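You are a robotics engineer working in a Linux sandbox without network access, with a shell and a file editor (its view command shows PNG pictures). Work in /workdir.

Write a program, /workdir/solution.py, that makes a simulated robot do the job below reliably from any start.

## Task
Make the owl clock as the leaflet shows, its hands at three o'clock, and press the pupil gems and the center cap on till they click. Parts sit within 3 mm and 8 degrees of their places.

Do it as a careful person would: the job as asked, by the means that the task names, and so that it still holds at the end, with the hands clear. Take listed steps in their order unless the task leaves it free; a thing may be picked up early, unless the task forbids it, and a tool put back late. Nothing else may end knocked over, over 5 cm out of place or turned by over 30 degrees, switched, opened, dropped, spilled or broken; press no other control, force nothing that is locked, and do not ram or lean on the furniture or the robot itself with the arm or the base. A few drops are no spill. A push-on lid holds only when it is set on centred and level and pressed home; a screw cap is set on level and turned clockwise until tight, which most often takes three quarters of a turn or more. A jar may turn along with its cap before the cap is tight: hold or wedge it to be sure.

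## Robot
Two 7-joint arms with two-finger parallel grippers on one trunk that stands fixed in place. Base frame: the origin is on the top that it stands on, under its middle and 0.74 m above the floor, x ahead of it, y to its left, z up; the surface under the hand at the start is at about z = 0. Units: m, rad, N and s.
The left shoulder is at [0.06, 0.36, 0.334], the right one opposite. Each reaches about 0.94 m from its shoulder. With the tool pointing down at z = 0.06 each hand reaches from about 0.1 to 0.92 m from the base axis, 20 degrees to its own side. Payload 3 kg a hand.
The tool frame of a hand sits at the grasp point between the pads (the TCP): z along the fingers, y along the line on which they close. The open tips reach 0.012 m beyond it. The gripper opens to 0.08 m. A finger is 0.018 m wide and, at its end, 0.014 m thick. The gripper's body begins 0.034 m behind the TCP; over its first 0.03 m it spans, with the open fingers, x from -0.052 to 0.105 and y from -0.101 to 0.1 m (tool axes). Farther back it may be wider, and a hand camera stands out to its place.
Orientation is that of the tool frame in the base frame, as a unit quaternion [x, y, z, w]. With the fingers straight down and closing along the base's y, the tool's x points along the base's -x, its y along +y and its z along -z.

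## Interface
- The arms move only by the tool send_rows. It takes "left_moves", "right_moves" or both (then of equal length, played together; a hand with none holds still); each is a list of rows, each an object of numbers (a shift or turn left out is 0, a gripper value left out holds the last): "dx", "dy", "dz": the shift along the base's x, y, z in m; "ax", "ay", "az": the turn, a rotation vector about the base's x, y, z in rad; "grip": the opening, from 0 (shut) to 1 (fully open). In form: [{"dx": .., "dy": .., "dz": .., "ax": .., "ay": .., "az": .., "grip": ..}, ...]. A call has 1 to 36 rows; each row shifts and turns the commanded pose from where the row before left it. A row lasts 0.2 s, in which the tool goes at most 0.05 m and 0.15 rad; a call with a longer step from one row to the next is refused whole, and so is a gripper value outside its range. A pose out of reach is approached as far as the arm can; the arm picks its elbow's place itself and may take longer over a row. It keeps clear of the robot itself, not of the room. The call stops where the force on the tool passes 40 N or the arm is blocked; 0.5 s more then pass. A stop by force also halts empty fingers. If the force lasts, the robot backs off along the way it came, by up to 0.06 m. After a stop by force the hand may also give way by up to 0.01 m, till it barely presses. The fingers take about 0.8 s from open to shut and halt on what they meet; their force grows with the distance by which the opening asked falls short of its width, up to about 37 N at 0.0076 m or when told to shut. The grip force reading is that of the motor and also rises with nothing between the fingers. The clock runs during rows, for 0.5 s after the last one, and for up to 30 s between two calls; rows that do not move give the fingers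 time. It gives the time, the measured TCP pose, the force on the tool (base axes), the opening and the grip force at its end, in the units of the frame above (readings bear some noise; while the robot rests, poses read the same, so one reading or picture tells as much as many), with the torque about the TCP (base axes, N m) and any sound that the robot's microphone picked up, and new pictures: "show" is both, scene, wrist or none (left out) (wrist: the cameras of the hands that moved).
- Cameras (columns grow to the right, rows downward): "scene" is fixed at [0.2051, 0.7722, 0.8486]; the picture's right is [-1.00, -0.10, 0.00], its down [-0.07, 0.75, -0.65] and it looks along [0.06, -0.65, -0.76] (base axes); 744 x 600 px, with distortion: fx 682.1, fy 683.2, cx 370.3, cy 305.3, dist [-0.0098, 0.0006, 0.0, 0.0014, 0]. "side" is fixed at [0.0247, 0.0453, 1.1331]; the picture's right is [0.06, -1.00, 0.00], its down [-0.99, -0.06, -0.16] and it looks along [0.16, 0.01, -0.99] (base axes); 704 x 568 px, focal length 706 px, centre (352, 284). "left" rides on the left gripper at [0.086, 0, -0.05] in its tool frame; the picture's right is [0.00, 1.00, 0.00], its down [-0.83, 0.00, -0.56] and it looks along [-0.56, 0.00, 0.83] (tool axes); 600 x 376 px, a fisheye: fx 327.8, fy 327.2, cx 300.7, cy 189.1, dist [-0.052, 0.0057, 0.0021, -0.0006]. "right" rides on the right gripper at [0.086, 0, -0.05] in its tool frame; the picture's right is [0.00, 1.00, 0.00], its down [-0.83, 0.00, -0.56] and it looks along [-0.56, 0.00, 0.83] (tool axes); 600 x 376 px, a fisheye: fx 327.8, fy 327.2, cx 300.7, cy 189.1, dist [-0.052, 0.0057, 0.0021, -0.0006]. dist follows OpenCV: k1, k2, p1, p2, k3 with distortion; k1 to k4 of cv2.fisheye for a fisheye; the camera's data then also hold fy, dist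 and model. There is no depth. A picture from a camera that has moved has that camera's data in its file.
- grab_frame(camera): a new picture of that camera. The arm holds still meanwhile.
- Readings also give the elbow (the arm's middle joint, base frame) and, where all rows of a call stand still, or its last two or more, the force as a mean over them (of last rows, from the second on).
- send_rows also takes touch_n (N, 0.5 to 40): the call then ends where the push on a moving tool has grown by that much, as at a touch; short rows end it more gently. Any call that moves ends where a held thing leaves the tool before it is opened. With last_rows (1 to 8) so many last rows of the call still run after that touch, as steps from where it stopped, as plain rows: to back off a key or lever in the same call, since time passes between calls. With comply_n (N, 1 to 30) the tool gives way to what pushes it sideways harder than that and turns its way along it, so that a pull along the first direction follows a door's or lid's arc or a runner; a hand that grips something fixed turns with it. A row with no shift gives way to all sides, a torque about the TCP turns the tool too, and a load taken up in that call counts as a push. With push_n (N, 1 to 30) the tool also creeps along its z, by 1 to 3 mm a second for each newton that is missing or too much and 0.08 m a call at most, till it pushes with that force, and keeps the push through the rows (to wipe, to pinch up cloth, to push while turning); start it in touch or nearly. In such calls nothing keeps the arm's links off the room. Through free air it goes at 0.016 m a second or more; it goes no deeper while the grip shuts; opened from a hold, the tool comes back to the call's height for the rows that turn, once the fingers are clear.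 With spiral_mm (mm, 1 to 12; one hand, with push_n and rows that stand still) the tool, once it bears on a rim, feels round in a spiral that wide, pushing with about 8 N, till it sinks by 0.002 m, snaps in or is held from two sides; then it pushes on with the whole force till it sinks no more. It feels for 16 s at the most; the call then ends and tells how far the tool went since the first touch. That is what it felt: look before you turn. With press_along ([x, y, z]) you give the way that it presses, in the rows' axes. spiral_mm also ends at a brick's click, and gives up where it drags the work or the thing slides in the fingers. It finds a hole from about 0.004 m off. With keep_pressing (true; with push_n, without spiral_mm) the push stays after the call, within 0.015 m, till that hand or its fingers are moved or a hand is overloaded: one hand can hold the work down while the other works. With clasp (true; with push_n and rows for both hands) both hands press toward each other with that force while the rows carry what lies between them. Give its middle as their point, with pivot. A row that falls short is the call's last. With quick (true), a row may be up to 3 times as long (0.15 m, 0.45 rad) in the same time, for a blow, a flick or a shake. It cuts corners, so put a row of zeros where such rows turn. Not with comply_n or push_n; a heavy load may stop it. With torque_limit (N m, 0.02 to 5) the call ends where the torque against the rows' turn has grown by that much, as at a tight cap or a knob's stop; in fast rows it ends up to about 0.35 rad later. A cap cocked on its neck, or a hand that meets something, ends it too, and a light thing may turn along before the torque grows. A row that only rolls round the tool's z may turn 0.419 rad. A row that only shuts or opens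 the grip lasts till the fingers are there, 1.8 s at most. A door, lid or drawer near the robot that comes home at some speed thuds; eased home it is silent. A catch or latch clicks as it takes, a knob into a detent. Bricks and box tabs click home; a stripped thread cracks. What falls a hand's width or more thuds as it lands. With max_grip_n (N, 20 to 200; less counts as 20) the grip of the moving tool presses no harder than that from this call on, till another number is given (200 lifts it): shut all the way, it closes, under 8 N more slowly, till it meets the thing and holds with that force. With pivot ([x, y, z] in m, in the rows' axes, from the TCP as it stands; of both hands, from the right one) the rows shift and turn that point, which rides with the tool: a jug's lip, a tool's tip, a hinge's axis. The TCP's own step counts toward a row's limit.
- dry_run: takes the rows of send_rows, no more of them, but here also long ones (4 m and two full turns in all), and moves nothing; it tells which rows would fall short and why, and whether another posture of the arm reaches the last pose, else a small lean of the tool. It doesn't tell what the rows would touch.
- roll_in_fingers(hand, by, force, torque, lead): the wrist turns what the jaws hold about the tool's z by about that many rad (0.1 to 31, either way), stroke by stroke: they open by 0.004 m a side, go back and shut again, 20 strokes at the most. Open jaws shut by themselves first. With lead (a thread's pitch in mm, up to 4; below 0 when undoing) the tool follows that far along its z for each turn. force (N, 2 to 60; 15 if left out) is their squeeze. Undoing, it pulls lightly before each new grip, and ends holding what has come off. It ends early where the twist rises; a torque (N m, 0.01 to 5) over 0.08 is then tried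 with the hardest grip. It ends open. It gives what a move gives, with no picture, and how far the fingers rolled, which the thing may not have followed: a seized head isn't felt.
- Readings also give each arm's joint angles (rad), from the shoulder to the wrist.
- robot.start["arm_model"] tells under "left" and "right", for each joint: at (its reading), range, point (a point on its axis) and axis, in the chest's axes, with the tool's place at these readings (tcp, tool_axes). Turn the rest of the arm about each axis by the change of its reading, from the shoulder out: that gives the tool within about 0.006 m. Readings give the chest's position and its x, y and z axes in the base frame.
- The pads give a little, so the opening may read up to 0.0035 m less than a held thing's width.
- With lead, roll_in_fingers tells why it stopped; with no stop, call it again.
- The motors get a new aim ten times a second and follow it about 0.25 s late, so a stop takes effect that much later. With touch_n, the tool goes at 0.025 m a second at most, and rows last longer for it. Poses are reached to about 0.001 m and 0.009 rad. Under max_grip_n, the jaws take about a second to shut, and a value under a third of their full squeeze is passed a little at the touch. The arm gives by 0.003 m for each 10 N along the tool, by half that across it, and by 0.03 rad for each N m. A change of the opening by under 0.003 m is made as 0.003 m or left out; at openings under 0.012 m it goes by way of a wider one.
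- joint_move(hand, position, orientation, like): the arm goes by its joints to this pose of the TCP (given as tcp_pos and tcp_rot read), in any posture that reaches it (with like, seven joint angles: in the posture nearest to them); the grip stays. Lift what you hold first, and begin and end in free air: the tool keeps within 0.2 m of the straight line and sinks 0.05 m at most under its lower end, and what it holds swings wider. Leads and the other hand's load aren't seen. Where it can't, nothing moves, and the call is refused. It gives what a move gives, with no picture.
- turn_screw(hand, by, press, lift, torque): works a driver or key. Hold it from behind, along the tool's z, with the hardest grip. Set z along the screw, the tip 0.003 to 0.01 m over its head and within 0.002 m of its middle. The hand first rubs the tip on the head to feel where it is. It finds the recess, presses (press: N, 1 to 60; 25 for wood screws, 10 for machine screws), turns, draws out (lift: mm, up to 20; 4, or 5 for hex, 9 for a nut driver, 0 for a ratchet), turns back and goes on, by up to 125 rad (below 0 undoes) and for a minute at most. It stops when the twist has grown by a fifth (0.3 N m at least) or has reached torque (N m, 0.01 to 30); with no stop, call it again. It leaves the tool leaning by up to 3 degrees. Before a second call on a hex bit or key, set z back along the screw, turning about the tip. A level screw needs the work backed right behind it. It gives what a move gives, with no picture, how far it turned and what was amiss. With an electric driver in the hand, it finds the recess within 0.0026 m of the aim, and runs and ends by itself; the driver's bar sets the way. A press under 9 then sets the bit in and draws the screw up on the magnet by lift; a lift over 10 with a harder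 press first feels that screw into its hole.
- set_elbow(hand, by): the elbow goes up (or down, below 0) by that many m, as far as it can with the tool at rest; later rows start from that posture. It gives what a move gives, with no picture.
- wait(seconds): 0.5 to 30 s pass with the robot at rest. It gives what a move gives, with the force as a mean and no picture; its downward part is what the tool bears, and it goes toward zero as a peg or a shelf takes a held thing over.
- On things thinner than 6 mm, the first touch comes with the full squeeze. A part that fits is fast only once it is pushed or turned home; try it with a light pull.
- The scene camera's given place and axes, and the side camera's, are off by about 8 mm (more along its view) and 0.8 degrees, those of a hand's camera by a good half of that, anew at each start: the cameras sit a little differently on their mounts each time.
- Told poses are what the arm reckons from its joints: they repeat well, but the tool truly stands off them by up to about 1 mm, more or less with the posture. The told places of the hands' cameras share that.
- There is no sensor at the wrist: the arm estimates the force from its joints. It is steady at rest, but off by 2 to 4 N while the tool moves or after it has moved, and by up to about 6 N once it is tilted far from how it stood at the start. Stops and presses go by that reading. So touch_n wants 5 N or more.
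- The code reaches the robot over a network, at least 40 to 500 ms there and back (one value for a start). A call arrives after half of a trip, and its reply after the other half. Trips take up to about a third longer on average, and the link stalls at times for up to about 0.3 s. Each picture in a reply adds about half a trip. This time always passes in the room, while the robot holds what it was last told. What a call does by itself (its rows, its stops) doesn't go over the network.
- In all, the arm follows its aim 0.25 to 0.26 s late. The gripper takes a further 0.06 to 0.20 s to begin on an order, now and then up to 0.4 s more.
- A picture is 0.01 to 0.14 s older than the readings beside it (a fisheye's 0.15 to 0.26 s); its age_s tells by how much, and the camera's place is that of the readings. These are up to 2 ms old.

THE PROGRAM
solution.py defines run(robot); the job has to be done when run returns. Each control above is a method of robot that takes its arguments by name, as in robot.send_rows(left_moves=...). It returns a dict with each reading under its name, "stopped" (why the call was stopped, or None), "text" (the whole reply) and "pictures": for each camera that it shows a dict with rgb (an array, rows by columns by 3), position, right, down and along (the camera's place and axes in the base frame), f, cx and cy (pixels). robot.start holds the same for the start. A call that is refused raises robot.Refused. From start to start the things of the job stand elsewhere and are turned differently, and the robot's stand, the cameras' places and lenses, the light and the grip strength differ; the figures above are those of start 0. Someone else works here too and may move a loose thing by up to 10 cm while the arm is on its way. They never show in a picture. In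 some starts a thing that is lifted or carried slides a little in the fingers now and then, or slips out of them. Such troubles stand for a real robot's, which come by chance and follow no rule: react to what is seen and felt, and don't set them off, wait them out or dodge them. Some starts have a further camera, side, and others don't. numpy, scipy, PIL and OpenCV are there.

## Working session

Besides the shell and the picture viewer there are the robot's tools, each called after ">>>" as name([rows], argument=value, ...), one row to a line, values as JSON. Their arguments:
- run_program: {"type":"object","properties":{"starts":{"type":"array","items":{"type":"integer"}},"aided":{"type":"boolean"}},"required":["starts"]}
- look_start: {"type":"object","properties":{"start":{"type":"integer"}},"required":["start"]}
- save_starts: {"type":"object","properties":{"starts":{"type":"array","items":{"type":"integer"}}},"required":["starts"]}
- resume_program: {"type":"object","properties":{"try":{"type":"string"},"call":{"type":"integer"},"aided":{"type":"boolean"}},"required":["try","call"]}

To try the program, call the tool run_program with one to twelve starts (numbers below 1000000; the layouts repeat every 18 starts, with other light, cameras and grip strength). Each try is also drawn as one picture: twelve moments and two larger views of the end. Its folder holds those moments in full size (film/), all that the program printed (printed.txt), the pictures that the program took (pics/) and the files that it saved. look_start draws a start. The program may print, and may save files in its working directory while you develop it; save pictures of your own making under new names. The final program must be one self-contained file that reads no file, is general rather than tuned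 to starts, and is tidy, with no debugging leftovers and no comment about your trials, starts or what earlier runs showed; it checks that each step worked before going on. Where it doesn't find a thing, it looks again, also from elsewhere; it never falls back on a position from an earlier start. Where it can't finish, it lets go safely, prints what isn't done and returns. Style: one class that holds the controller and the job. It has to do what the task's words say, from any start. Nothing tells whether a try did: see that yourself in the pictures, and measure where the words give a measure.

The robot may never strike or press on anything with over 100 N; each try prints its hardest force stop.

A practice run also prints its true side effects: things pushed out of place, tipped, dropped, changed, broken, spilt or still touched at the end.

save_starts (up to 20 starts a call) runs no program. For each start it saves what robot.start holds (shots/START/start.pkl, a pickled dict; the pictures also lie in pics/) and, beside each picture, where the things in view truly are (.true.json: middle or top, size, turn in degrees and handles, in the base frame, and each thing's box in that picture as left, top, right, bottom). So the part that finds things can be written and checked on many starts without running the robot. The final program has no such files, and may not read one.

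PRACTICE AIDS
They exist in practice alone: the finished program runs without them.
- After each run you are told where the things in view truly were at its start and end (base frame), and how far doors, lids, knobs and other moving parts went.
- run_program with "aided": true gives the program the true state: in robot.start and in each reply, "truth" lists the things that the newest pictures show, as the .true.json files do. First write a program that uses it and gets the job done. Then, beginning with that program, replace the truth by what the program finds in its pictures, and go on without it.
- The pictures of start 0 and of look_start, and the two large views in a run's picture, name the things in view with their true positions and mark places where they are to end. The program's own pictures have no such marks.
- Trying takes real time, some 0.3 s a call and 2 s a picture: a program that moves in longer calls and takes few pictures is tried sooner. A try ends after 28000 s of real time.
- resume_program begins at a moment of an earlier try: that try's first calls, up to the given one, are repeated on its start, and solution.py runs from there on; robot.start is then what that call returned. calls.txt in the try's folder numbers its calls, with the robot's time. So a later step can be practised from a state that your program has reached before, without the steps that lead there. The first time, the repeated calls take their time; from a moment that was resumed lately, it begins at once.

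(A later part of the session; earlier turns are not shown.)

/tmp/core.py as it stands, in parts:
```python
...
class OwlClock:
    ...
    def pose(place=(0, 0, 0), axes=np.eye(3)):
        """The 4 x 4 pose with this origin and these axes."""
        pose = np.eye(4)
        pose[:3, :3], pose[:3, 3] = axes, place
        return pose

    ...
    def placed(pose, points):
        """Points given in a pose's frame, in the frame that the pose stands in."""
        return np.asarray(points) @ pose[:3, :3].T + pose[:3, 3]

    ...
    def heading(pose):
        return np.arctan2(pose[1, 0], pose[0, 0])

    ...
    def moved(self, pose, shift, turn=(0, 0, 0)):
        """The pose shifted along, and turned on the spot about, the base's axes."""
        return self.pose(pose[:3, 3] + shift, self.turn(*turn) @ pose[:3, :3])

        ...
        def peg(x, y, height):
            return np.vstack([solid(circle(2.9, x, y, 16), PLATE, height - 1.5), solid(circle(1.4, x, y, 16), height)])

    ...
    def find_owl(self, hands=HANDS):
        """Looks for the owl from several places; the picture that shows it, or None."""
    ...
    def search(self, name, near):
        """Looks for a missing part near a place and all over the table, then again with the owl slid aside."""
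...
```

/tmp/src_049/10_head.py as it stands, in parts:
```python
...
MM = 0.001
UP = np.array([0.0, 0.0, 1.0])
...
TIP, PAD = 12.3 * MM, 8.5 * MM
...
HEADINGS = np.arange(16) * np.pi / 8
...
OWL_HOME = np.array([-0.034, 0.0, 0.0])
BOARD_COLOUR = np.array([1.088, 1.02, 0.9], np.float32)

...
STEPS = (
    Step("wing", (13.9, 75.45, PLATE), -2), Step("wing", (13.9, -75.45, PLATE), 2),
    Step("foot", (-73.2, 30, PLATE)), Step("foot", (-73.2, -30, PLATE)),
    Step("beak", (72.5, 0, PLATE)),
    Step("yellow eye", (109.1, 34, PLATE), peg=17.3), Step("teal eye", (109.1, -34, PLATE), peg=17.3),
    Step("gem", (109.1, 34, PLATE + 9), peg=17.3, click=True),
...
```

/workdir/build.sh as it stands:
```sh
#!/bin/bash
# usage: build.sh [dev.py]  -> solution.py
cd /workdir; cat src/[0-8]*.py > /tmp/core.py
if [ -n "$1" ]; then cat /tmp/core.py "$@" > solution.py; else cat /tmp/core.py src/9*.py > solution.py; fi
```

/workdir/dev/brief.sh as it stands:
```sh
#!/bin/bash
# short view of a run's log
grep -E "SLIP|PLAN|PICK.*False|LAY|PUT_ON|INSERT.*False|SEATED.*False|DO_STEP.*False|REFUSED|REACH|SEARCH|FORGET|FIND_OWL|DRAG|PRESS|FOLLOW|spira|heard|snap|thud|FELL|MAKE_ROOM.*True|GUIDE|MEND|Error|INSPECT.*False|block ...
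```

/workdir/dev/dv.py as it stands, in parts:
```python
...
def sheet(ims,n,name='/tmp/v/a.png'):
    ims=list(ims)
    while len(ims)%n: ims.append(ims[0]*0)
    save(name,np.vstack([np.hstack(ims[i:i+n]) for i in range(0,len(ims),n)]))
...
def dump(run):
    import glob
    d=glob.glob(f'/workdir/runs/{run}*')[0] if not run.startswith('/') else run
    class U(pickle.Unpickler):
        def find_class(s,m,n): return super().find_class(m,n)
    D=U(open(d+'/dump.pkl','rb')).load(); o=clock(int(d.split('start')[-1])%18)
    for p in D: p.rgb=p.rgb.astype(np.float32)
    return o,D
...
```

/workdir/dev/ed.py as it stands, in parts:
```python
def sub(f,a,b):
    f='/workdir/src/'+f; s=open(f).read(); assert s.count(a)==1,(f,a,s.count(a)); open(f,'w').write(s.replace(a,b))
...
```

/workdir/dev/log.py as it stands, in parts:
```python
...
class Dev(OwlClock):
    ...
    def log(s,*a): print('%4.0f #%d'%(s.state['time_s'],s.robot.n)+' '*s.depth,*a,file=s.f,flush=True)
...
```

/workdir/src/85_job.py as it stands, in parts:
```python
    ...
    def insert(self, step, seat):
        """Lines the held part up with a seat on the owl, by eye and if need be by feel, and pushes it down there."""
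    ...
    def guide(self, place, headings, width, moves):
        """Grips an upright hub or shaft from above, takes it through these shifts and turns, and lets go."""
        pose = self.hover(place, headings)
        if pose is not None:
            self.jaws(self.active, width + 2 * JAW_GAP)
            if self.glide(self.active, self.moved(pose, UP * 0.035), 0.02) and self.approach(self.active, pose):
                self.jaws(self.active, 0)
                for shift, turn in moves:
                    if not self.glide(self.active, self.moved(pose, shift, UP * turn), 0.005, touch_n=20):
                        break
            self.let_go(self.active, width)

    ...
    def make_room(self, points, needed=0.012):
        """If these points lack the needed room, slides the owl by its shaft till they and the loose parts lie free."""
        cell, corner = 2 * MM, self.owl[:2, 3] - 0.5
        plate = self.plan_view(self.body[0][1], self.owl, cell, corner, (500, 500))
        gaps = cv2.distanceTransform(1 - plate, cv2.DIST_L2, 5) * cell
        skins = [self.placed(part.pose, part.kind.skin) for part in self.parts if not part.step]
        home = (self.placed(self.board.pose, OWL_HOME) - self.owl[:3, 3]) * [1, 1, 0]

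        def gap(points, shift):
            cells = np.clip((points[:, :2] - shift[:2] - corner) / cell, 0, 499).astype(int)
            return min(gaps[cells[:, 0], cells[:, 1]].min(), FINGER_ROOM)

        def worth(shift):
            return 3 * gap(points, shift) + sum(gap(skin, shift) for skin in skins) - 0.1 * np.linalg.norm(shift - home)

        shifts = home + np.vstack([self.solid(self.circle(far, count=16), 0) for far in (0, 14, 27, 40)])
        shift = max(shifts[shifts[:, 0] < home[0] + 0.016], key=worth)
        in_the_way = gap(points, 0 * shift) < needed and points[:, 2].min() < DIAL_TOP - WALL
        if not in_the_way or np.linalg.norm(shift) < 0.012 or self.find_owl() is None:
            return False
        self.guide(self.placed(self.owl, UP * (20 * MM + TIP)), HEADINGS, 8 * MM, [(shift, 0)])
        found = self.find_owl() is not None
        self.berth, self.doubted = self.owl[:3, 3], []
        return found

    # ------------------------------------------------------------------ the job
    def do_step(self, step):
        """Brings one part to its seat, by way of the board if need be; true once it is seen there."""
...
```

```bash
cd /workdir; for d in runs/053_*; do echo "$(basename $d) pickF $(grep -c 'PICK.*False' $d/log.txt) insF $(grep -c 'INSERT.*False' $d/log.txt) lay $(grep -c ' LAY' $d/log.txt) planN $(grep -c 'PLAN.*None' $d/log.txt) inspF $(grep -c 'INSPECT.*False' $d/log.txt) search $(grep -c SEARCH $d/log.txt) slide $(grep -c FOLLOW $d/log.txt) left $(grep -c 'left the' $d/log.txt) thud $(grep -c thud $d/log.txt) spiral $(grep -c spira $d/log.txt) room $(grep -c 'MAKE_ROOM.*True' $d/log.txt) guide $(grep -c GUIDE $d/log.txt) press $(grep -c ' PRESS' $d/log.txt)"; done; grep -nE "fit .* owl" runs/053_start208/log.txt | awk '{print}'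 | sed 's/  */ /g' | awk '{n=split($0,a,/[][]/); split(a[4],b," "); if (b[1]*b[1]+b[2]*b[2]>9) print}' | cut -c1-140 | head -20; grep -m3 -E "FIND_OWL|INSERT.*False" runs/053_start208/log.txt | cut -c1-120
```

```text
053_start200 pickF 0 insF 0 lay 1 planN 0 inspF 0 search 0 slide 2 left 0 thud 0 spiral 2 room 0 guide 0 press 0
053_start201 pickF 1 insF 0 lay 1 planN 0 inspF 0 search 0 slide 6 left 0 thud 0 spiral 2 room 0 guide 0 press 0
053_start202 pickF 1 insF 0 lay 2 planN 0 inspF 0 search 0 slide 0 left 0 thud 0 spiral 1 room 0 guide 0 press 0
053_start203 pickF 1 insF 1 lay 3 planN 0 inspF 0 search 0 slide 2 left 0 thud 0 spiral 2 room 0 guide 0 press 0
053_start204 pickF 1 insF 0 lay 3 planN 0 inspF 0 search 0 slide 1 left 0 thud 0 spiral 1 room 0 guide 0 press 0
053_start205 pickF 0 insF 0 lay 3 planN 0 inspF 0 search 0 slide 3 left 1 thud 1 spiral 2 room 0 guide 0 press 0
053_start206 pickF 0 insF 0 lay 3 planN 0 inspF 0 search 0 slide 0 left 0 thud 0 spiral 2 room 0 guide 0 press 0
053_start207 pickF 4 insF 0 lay 1 planN 0 inspF 0 search 0 slide 3 left 0 thud 0 spiral 1 room 0 guide 0 press 0
053_start208 pickF 1 insF 0 lay 0 planN 0 inspF 0 search 1 slide 1 left 0 thud 0 spiral 0 room 1 guide 1 press 1
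053_start209 pickF 0 insF 0 lay 0 planN 0 inspF 0 search 0 slide 3 left 0 thud 0 spiral 3 room 0 guide 0 press 0
053_start210 pickF 0 insF 0 lay 0 planN 0 inspF 0 search 0 slide 3 left 0 thud 0 spiral 2 room 0 guide 0 press 1
053_start211 pickF 0 insF 0 lay 2 planN 0 inspF 0 search 0 slide 1 left 0 thud 0 spiral 1 room 0 guide 0 press 0
5: 19 #13 fit spot_owl owl [2] s0.95 n722 [-3.2 -2.7 -3. ] [-0.2 -0.3 -2.8]
6: 23 #16 fit spot_owl owl [3] s0.82 n661 [-2.5 2.8 -3.4] [-0.3 0.1 -2.8]
7: 32 #19 fit spot_owl owl [4] s0.86 n699 [ 0.9 4.4 -3.3] [-0.1 0.2 -2.7]
13: 48 #31 fit spot_owl owl [8] s0.83 n625 [-2.3 3.5 -3.3] [-0.3 -0. -2.8]
14: 52 #34 fit spot_owl owl [9] s0.76 n670 [-1.3 8.3 -3.9] [-0.3 0.2 -2.7]
32: 77 #49 fit spot_owl owl [13] s0.80 n713 [-0.5 3.5 -2.3] [-0.2 -0.3 -2.8]
33: 82 #52 fit spot_owl owl [14] s0.83 n603 [-4.8 -0.2 -2.5] [ 0.3 -0.2 -2.9]
   7 #5  FIND_OWL .. -> pic0
  36 #22   FIND_OWL .. -> pic5
 382 #277    FIND_OWL -> pic65
```

```bash
cd /workdir && dev/brief.sh runs/053_start208 150 | sed -n 1,40p | grep -vE "PUT_ON.*True"; python3 - <<'EOF'
import sys; sys.path.insert(0,'/workdir/dev')
from dv import *
o,D=dump('053_start208'); last=None
for p in D:
    w=p.state['owl']
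    if w is None: continue
    v=np.r_[w[:2,3]*1e3,np.degrees(o.heading(w))]
    if last is None or np.abs(v-last).max()>4: print(p.n,p.by,v)
    last=v
EOF
dev/brief.sh runs/053_start207 150 | grep -B1 "PICK.*False"
```

```text
 7 #5 FIND_OWL .. -> pic0
 36 #22 FIND_OWL .. -> pic5
 106 #67 PLAN wing[ 377.1 -312.4 8.5] h-154 l0 -> way(left True tot0.4 g0.0 w33 at[ 370. -316. 23.] z[0.0, 0.0, -1.0] yaw-154)
 164 #113 PLAN wing[390.6 269.7 8.6] h-42 l0 -> way(left True tot0.6 g0.0 w33 at[397. 264. 23.] z[0.0, 0.0, -1.0] yaw-42)
 210 #152 PLAN foot[118.7 146.8 -0.3] h14 l0 -> way(left True tot2.8 g0.0 w23 at[115. 146. 14.] z[0.0, 0.0, -1.0] yaw104)
 228 #163 FELL left [-1.847, -0.265, 2.85, 2.836, -2.164, -0.094, -1.293] [-1.126, -0.567, 0.733, 2.606, -0.052, 1.134, -1.525] room 52 time_s: 228.1 
 228 #163 PICK foot[118.7 146.4 0.1] h14 l0 -> False
 245 #172 PLAN foot[118.8 146.6 -0.1] h14 l0 -> way(right True tot0.9 g0.6 w23 at[114. 150. 14.] z[0.0, 0.0, -1.0] yaw104)
 302 #216 PLAN foot[229.5 249.2 8.7] h-103 l0 -> way(right True tot2.5 g1.4 w23 at[231. 253. 25.] z[-0.29, 0.07, -0.96] yaw-13)
 330 #237 FOLLOW_HOLD pic55 -> True
 345 #253 FORGET cap[ 341.9 -219.7 9. ] h-23 l0 -> None
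 345 #253 FORGET yellow eye[ 441.6 -219.5 9. ] h-80 l0 -> None
 349 #256 FORGET yellow eye[ 441.7 -218.9 8.9] h109 l0 -> None
 349 #256 FORGET cap[ 340.7 -219.1 9. ] h86 l0 -> None
 359 #263 FORGET yellow eye[ 442. -218.7 8.9] h107 l0 -> None
 359 #263 FORGET cap[ 341.1 -218.8 8.9] h10 l0 -> None
 364 #266 FORGET hour hand[ 72.7 -167.7 0.1] h-167 l0 -> None
 364 #266 FORGET cap[ 340.7 -219.9 9. ] h-177 l0 -> None
 378 #274 FORGET hour hand[ 75.1 -161.1 0.4] h-161 l0 -> None
 382 #277 FIND_OWL -> pic65
 399 #286 GUIDE .. -> None
 403 #289 FIND_OWL -> pic66
 403 #289 MAKE_ROOM .. -> True
 408 #292 FORGET cap[ 340.6 -218.3 8.9] h108 l0 -> None
 408 #292 FORGET hour hand[ 71.6 -166.6 0. ] h-166 l0 -> None
 408 #292 SEARCH beak -> None
 416 #298 PLAN beak[ 320.2 -170.8 8.8] h21 l0 -> way(left True tot0.1 g0.0 w24 at[ 325. -169. 23.] z[0.0, 0.0, -1.0] yaw21)
 468 #341 PLAN yellow eye[ 441.4 -219.5 9. ] h11 l0 -> way(left True tot0.1 g0.0 w52 at[ 441. -220. 23.] z[0.0, 0.0, -1.0] yaw-11)
 509 #380 PLAN teal eye[422.6 135.1 8.9] h73 l0 -> way(left True tot0.1 g0.0 w52 at[423. 135. 23.] z[0.0, 0.0, -1.0] yaw-17)
 549 #419 PLAN gem[310.4 124.2 8.6] h134 l0 -> way(right True tot0.0 g0.0 w18 at[310. 124. 23.] z[0.0, 0.0, -1.0] yaw67)
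 586 #450 REPLY send_rows snap
 593 #453 FELL right [0.705, 0.258, 0.138, 2.461, -0.087, 0.422, 0.857] [-1.243, -0.599, 0.037, 2.597, 0.024, 1.141, -1.593] room 72 time_s: 592.9 / l
1 look [288.7  -18.45   0.15]
3 look [ 303.66 -101.52    7.23]
67 look [262.12   6.17 -18.88]
 259 #185 FELL right [1.157, 0.476, 0.265, 2.229, 0.433, 0.316, 1.716] [-1.234, -0.602, 0.03, 2.601, 0.021, 1.14, -1.59] room 17 time_s: 259.1 / left_
 259 #185 PICK foot[134.4 202.6 -0.2] h-132 l0 -> False
 270 #193 PLAN foot[134.4 202.6 -0.2] h-132 l0 -> way(left False tot2.4 g2.2 w23 at[139. 203. 18.] z[-0.53, 0.48, -0.7] yaw-42)
 292 #205 PICK foot[133.7 202.8 0.4] h-132 l0 -> False
 306 #214 PLAN foot[133.7 202.7 0. ] h-133 l0 -> way(right False tot4.9 g3.2 w35 at[139. 204. 18.] z[-0.71, 0.12, -0.7] yaw-10)
 334 #233 PICK foot[134.7 202.7 -0.1] h-132 l0 -> False
--
 780 #585 PLAN cap[ 318.3 -124.2 8.6] h170 l0 -> way(left True tot0.0 g0.0 w16 at[ 318. -124. 23.] z[0.0, 0.0, -1.0] yaw-77)
 790 #593 PICK cap[ 318.7 -124.1 8.5] h170 l0 -> False
```

```bash
cd /workdir && grep -nE "^ ?(38[0-9]|39[0-9]|40[0-3]) " runs/053_start208/log.txt | sed 's/  */ /g' | cut -c1-170; python3 - <<'EOF'
import sys; sys.path.insert(0,'/workdir/dev')
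from dv import *
o,D=dump('053_start208')
os.system('rm -f /tmp/v/a.png'); sheet([(255*(D[k].rgb/255)**0.7).astype(np.uint8) for k in (65,66)],2)
EOF
```

```text
206: 382 #277 fit spot_owl owl [65] s0.93 n374 [-1.5 0.4 -1. ] [ 0. -0. -2.6]
207: 382 #277 FIND_OWL -> pic65
208: 386 #279 send r True grip z124.7 [-0.1 0.9 -0.6] [-0.1 -0.1 0.1] F[-0.6 -0.5 0.4] w18.1
209: 388 #281 send r True touch=12 z65.2 [-0.7 -0.1 -0.1] [-0.1 0. 0.1] F[-0.9 -0.4 1. ] w18.1
210: 389 #282 send r True grip z65.3 [-0.6 -0.1 -0. ] [-0.1 0. 0. ] F[-0.2 -0.4 1.7] w5.6
211: 396 #283 send r True touch=20 z65.3 [-0.4 -0.6 -0. ] [-0.1 0. 0. ] F[-0.1 -0.7 -0.4] w5.6
212: 398 #285 send r True grip z65.1 [-0.9 -0.3 -0.2] [-0.1 0. 0. ] F[-0.6 0.1 0.2] w17.8
213: 399 #286 GUIDE .. -> None
214: 403 #289 fit spot_owl owl [66] s0.68 n300 [0.9 1.8 0.1] [ 0. -0. 1.1]
215: 403 #289 FIND_OWL -> pic66
216: 403 #289 MAKE_ROOM .. -> True
```

View /tmp/v/a.png

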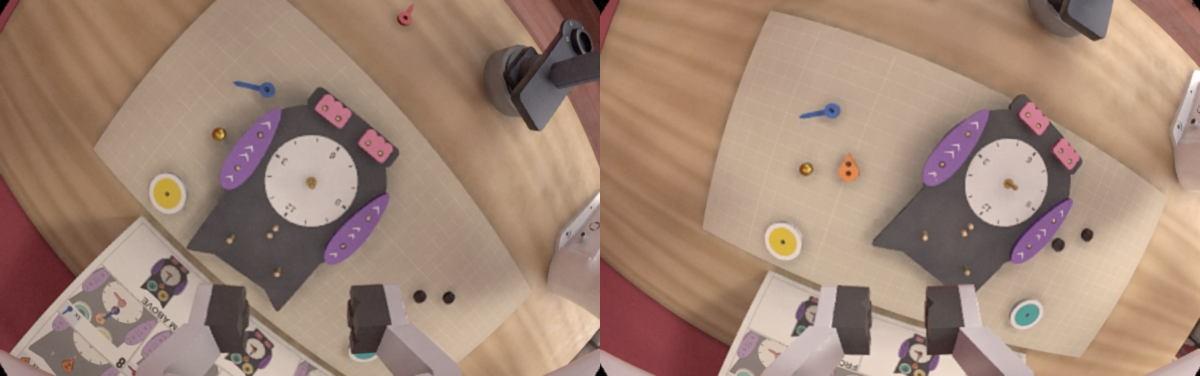

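```bash
cd /workdir && cat > /tmp/e.py <<'EOF'
import sys; sys.path.insert(0,'/workdir/dev')
from ed import *
f='85_job.py'
sub(f,'''        self.guide(self.placed(self.owl, UP * (20 * MM + TIP)), HEADINGS, 8 * MM, [(shift, 0)])
        found = self.find_owl() is not None
        self.berth, self.doubted = self.owl[:3, 3], []
        return found
''','''        return self.slide_owl(self.pose(self.owl[:3, 3] + shift, self.board.pose[:3, :3]))

    def slide_owl(self, goal):
        """Slides the owl to a pose by its shaft, about which it swivels, and squares it there by an eye's peg."""
        for handle, width in np.array(OWL_HANDLES) ...
''')
EOF
cat > /tmp/e.py <<'EOF'
import sys; sys.path.insert(0,'/workdir/dev')
from ed import *
f='85_job.py'
sub(f,'''        self.guide(self.placed(self.owl, UP * (20 * MM + TIP)), HEADINGS, 8 * MM, [(shift, 0)])
        found = self.find_owl() is not None
        self.berth, self.doubted = self.owl[:3, 3], []
        return found
''','''        found = self.slide_owl(self.pose(self.owl[:3, 3] + shift, self.board.pose[:3, :3]))
        self.berth, self.doubted = self.owl[:3, 3], []
        return found

    def slide_owl(self, goal):
        """Slides the owl by its shaft, about which it swivels, and squares it by an eye's peg; true if seen after."""
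        for handle, width in ((SHAFT, 8 * MM), (EYE_PEG, 18 * MM)):
            way = self.placed(goal, handle) - self.placed(self.owl, handle)
            if np.linalg.norm(way) > 0.01:
                self.guide(self.placed(self.owl, handle + UP * TIP), HEADINGS, width, [(way, 0)])
                if self.find_owl() is None:
                    return False
        return True
''')
sub(f,"slides the owl by its shaft till they and the loose parts lie free","slides the owl till they and the loose parts lie free")
sub(f,'"""Grips an upright hub or shaft from above,','"""Grips an upright hub or peg from above,')
sub('10_head.py','''BOARD_COLOUR =''','''SHAFT, EYE_PEG = np.array([0, 0, 20]) * MM, np.array([109.1, 34, 11]) * MM
BOARD_COLOUR =''')
EOF
python3 /tmp/e.py; sed -n 30,46p src/10_head.py; awk '$2>372 && $2<384' runs/053_start208/calls.txt; python3 - <<'EOF'
import sys; sys.path.insert(0,'/workdir/dev')
from dv import *
o,D=dump('053_start208')
print([(p.n,p.by) for p in D[60:68]])
EOF
```

```text
# may be from the board's middle.
LEAFLET_FOOT = 0.495
ROOM_DEPTH = 0.68
SHELF_FRONT, SHELF_BOTTOM = 0.37, 0.66
WALL_DISTANCE, TABLE_REACH = 0.71, 0.55
LEAFLET_WIDTH, LEAFLET_SLOPE = 0.42, 1.37
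BOARD_TOP, DIAL_TOP = 0.009, 0.034
OWL_HOME = np.array([-0.034, 0.0, 0.0])
SHAFT, EYE_PEG = np.array([0, 0, 20]) * MM, np.array([109.1, 34, 11]) * MM
BOARD_COLOUR = np.array([1.088, 1.02, 0.9], np.float32)

# How far a thing's pose may be off, along and about x, y and z: if it lies flat, if it may lie any way,
# if it is on its pegs, and (in the tool's axes) if it has slid between the fingers.
FLAT = np.array([5 * MM, 5 * MM, 0.7 * MM, 0.003, 0.003, 0.2])
ANY_WAY = np.array([5 * MM, 5 * MM, 5 * MM, 0.2, 0.2, 0.2])
PEGGED = np.array([0.4 * MM, 0.4 * MM, 3 * MM, 0.02, 0.02, 0.15])
SLIDE = np.array([3 * MM, 0.2 * MM, 3 * MM, 0.01, 0.1, 0.01])
271 375.2 s joint_move
272 376.9 s joint_move
273 377.9 s wait
274 378.0 s grab_frame
275 380.6 s joint_move
276 381.7 s wait
277 381.8 s grab_frame
[(60, 'look'), (61, 'look'), (62, 'look'), (63, 'look'), (64, 'look'), (65, 'look'), (66, 'look'), (67, 'look')]
```

>>> save_starts(starts=[208])

```text
shots/208: start.pkl, pics/000_scene.true.json, pics/000_right.true.json, pics/000_left.true.json, pics/000_side.true.json
```

```bash
cd /workdir && cat > /tmp/e.py <<'EOF'
import sys; sys.path.insert(0,'/workdir/dev')
from ed import *
sub('10_head.py','''OWL_HOME = np.array([-0.034, 0.0, 0.0])
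SHAFT, EYE_PEG = np.array([0, 0, 20]) * MM, np.array([109.1, 34, 11]) * MM
BOARD_COLOUR = np.array([1.088, 1.02, 0.9], np.float32)
''','''BOARD_COLOUR = np.array([1.088, 1.02, 0.9], np.float32)

# Where the dial lies when the owl is in the board's middle, and the places on the owl by which it can be slid.
OWL_HOME = np.array([-34, 0, 0]) * MM
SHAFT, EYE_PEG = np.array([0, 0, 20]) * MM, np.array([109.1, 34, 11]) * MM
''')
EOF
python3 /tmp/e.py; cat > /tmp/x1.py <<'EOF'
def work(d):
    d.make_room(np.array([[0.319,-0.17,0.009]])); print('owl',d.owl[:3,3]*1e3,np.degrees(d.heading(d.owl)))
    d.search('beak',d.owl[:3,3])
    for step in STEPS[4:8]: print(step.name,d.do_step(step))
    print(d.slide_owl(d.moved(d.owl,[0,-0.05,0],[0,0,0.15])),'owl',d.owl[:3,3]*1e3,np.degrees(d.heading(d.owl)))
EOF
python3 dev/resume.py 053_start208 64 /tmp/x1.py
```

```text
(no output)
```

>>> resume_program(try="053_start208", call=274)

```text
start 208: the program ran to its end; ended at 636 s after 221 calls; force stops 0; side effects: none; picture: runs/055_start208/film.png
truly, at the start (base frame, m): owl clock body middle [0.325, -0.02, 0.036], turned -90.0 degrees; owl wing middle [0.387, 0.273, 0.014], turned -132.0 degrees; yellow eye disc middle [0.441, -0.219, 0.014], turned -166.0 degrees; owl foot middle [0.115, 0.147, 0.005], turned -76.0 degrees; owl wing middle [0.38, -0.31, 0.014], turned 116.0 degrees; teal eye disc middle [0.422, 0.136, 0.014], turned -128.0 degrees; owl foot middle [0.23, 0.254, 0.014], turned 167.0 degrees; owl beak middle [0.319, -0.17, 0.014], turned -70.0 degrees; hour hand middle [0.061, -0.168, 0.005], turned 103.0 degrees; minute hand middle [0.272, -0.229, 0.014], turned -150.0 degrees; pupil gem middle [0.31, 0.125, 0.016], turned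 -90.0 degrees; pupil gem middle [0.281, 0.165, 0.016], turned 28.0 degrees; center cap middle [0.34, -0.219, 0.016], turned -94.0 degrees; owl clock leaflet middle [0.595, -0.02, 0.133], turned -90.0 degrees; beige project board middle [0.325, -0.02, 0.005], turned -90.0 degrees
truly, at the end (base frame, m): owl clock body middle [0.326, -0.067, 0.036], turned -80.0 degrees; owl wing middle [0.314, -0.146, 0.039], turned -78.0 degrees; yellow eye disc middle [0.393, -0.021, 0.039], turned -124.0 degrees; owl foot middle [0.211, -0.056, 0.039], turned -80.0 degrees; owl wing middle [0.289, 0.003, 0.039], turned -82.0 degrees; teal eye disc middle [0.405, -0.088, 0.039], turned -132.0 degrees; owl foot middle [0.221, -0.115, 0.039], turned -79.0 degrees; owl beak middle [0.361, -0.061, 0.039], turned -80.0 degrees; hour hand middle [0.061, -0.168, 0.005], turned 103.0 degrees; minute hand middle [0.272, -0.229, 0.014], turned -150.0 degrees; pupil gem middle [0.393, -0.021, 0.05], turned -145.0 degrees; pupil gem middle [0.281, 0.165, 0.016], turned 28.0 degrees; center cap middle [0.34, -0.219, 0.016], turned -94.0 degrees; beige project board middle [0.325, -0.02, 0.005], turned -90.0 degrees; owl clock leaflet middle [0.595, -0.02, 0.133], turned -90.0 degrees
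owl [289.9 -19.   33.6] -0.6714189438171072
beak True
yellow eye True
teal eye True
gem True
True owl [291.8 -73.7  33.1] 9.919285093722639
```

```bash
cd /workdir; cat > dev/stats.sh <<'EOF'
#!/bin/bash
for d in /workdir/runs/$1*; do c(){ grep -c "$1" $d/log.txt; }; echo "$(basename $d) pickF $(c 'PICK.*False') insF $(c 'INSERT.*False') lay $(c ' LAY') planN $(c 'PLAN.*None') inspF $(c 'INSPECT.*False') search $(c SEARCH) slide $(c FOLLOW) left $(c 'left the') thud $(c thud) room $(c 'MAKE_ROOM.*True') guide $(c GUIDE) press $(c ' PRESS') seatF $(c 'SEATED.*False')"; done
EOF
chmod +x dev/stats.sh; rm -rf /tmp/src_055; cp -r src /tmp/src_055; ./build.sh dev/log.py
```

```text
(no output)
```

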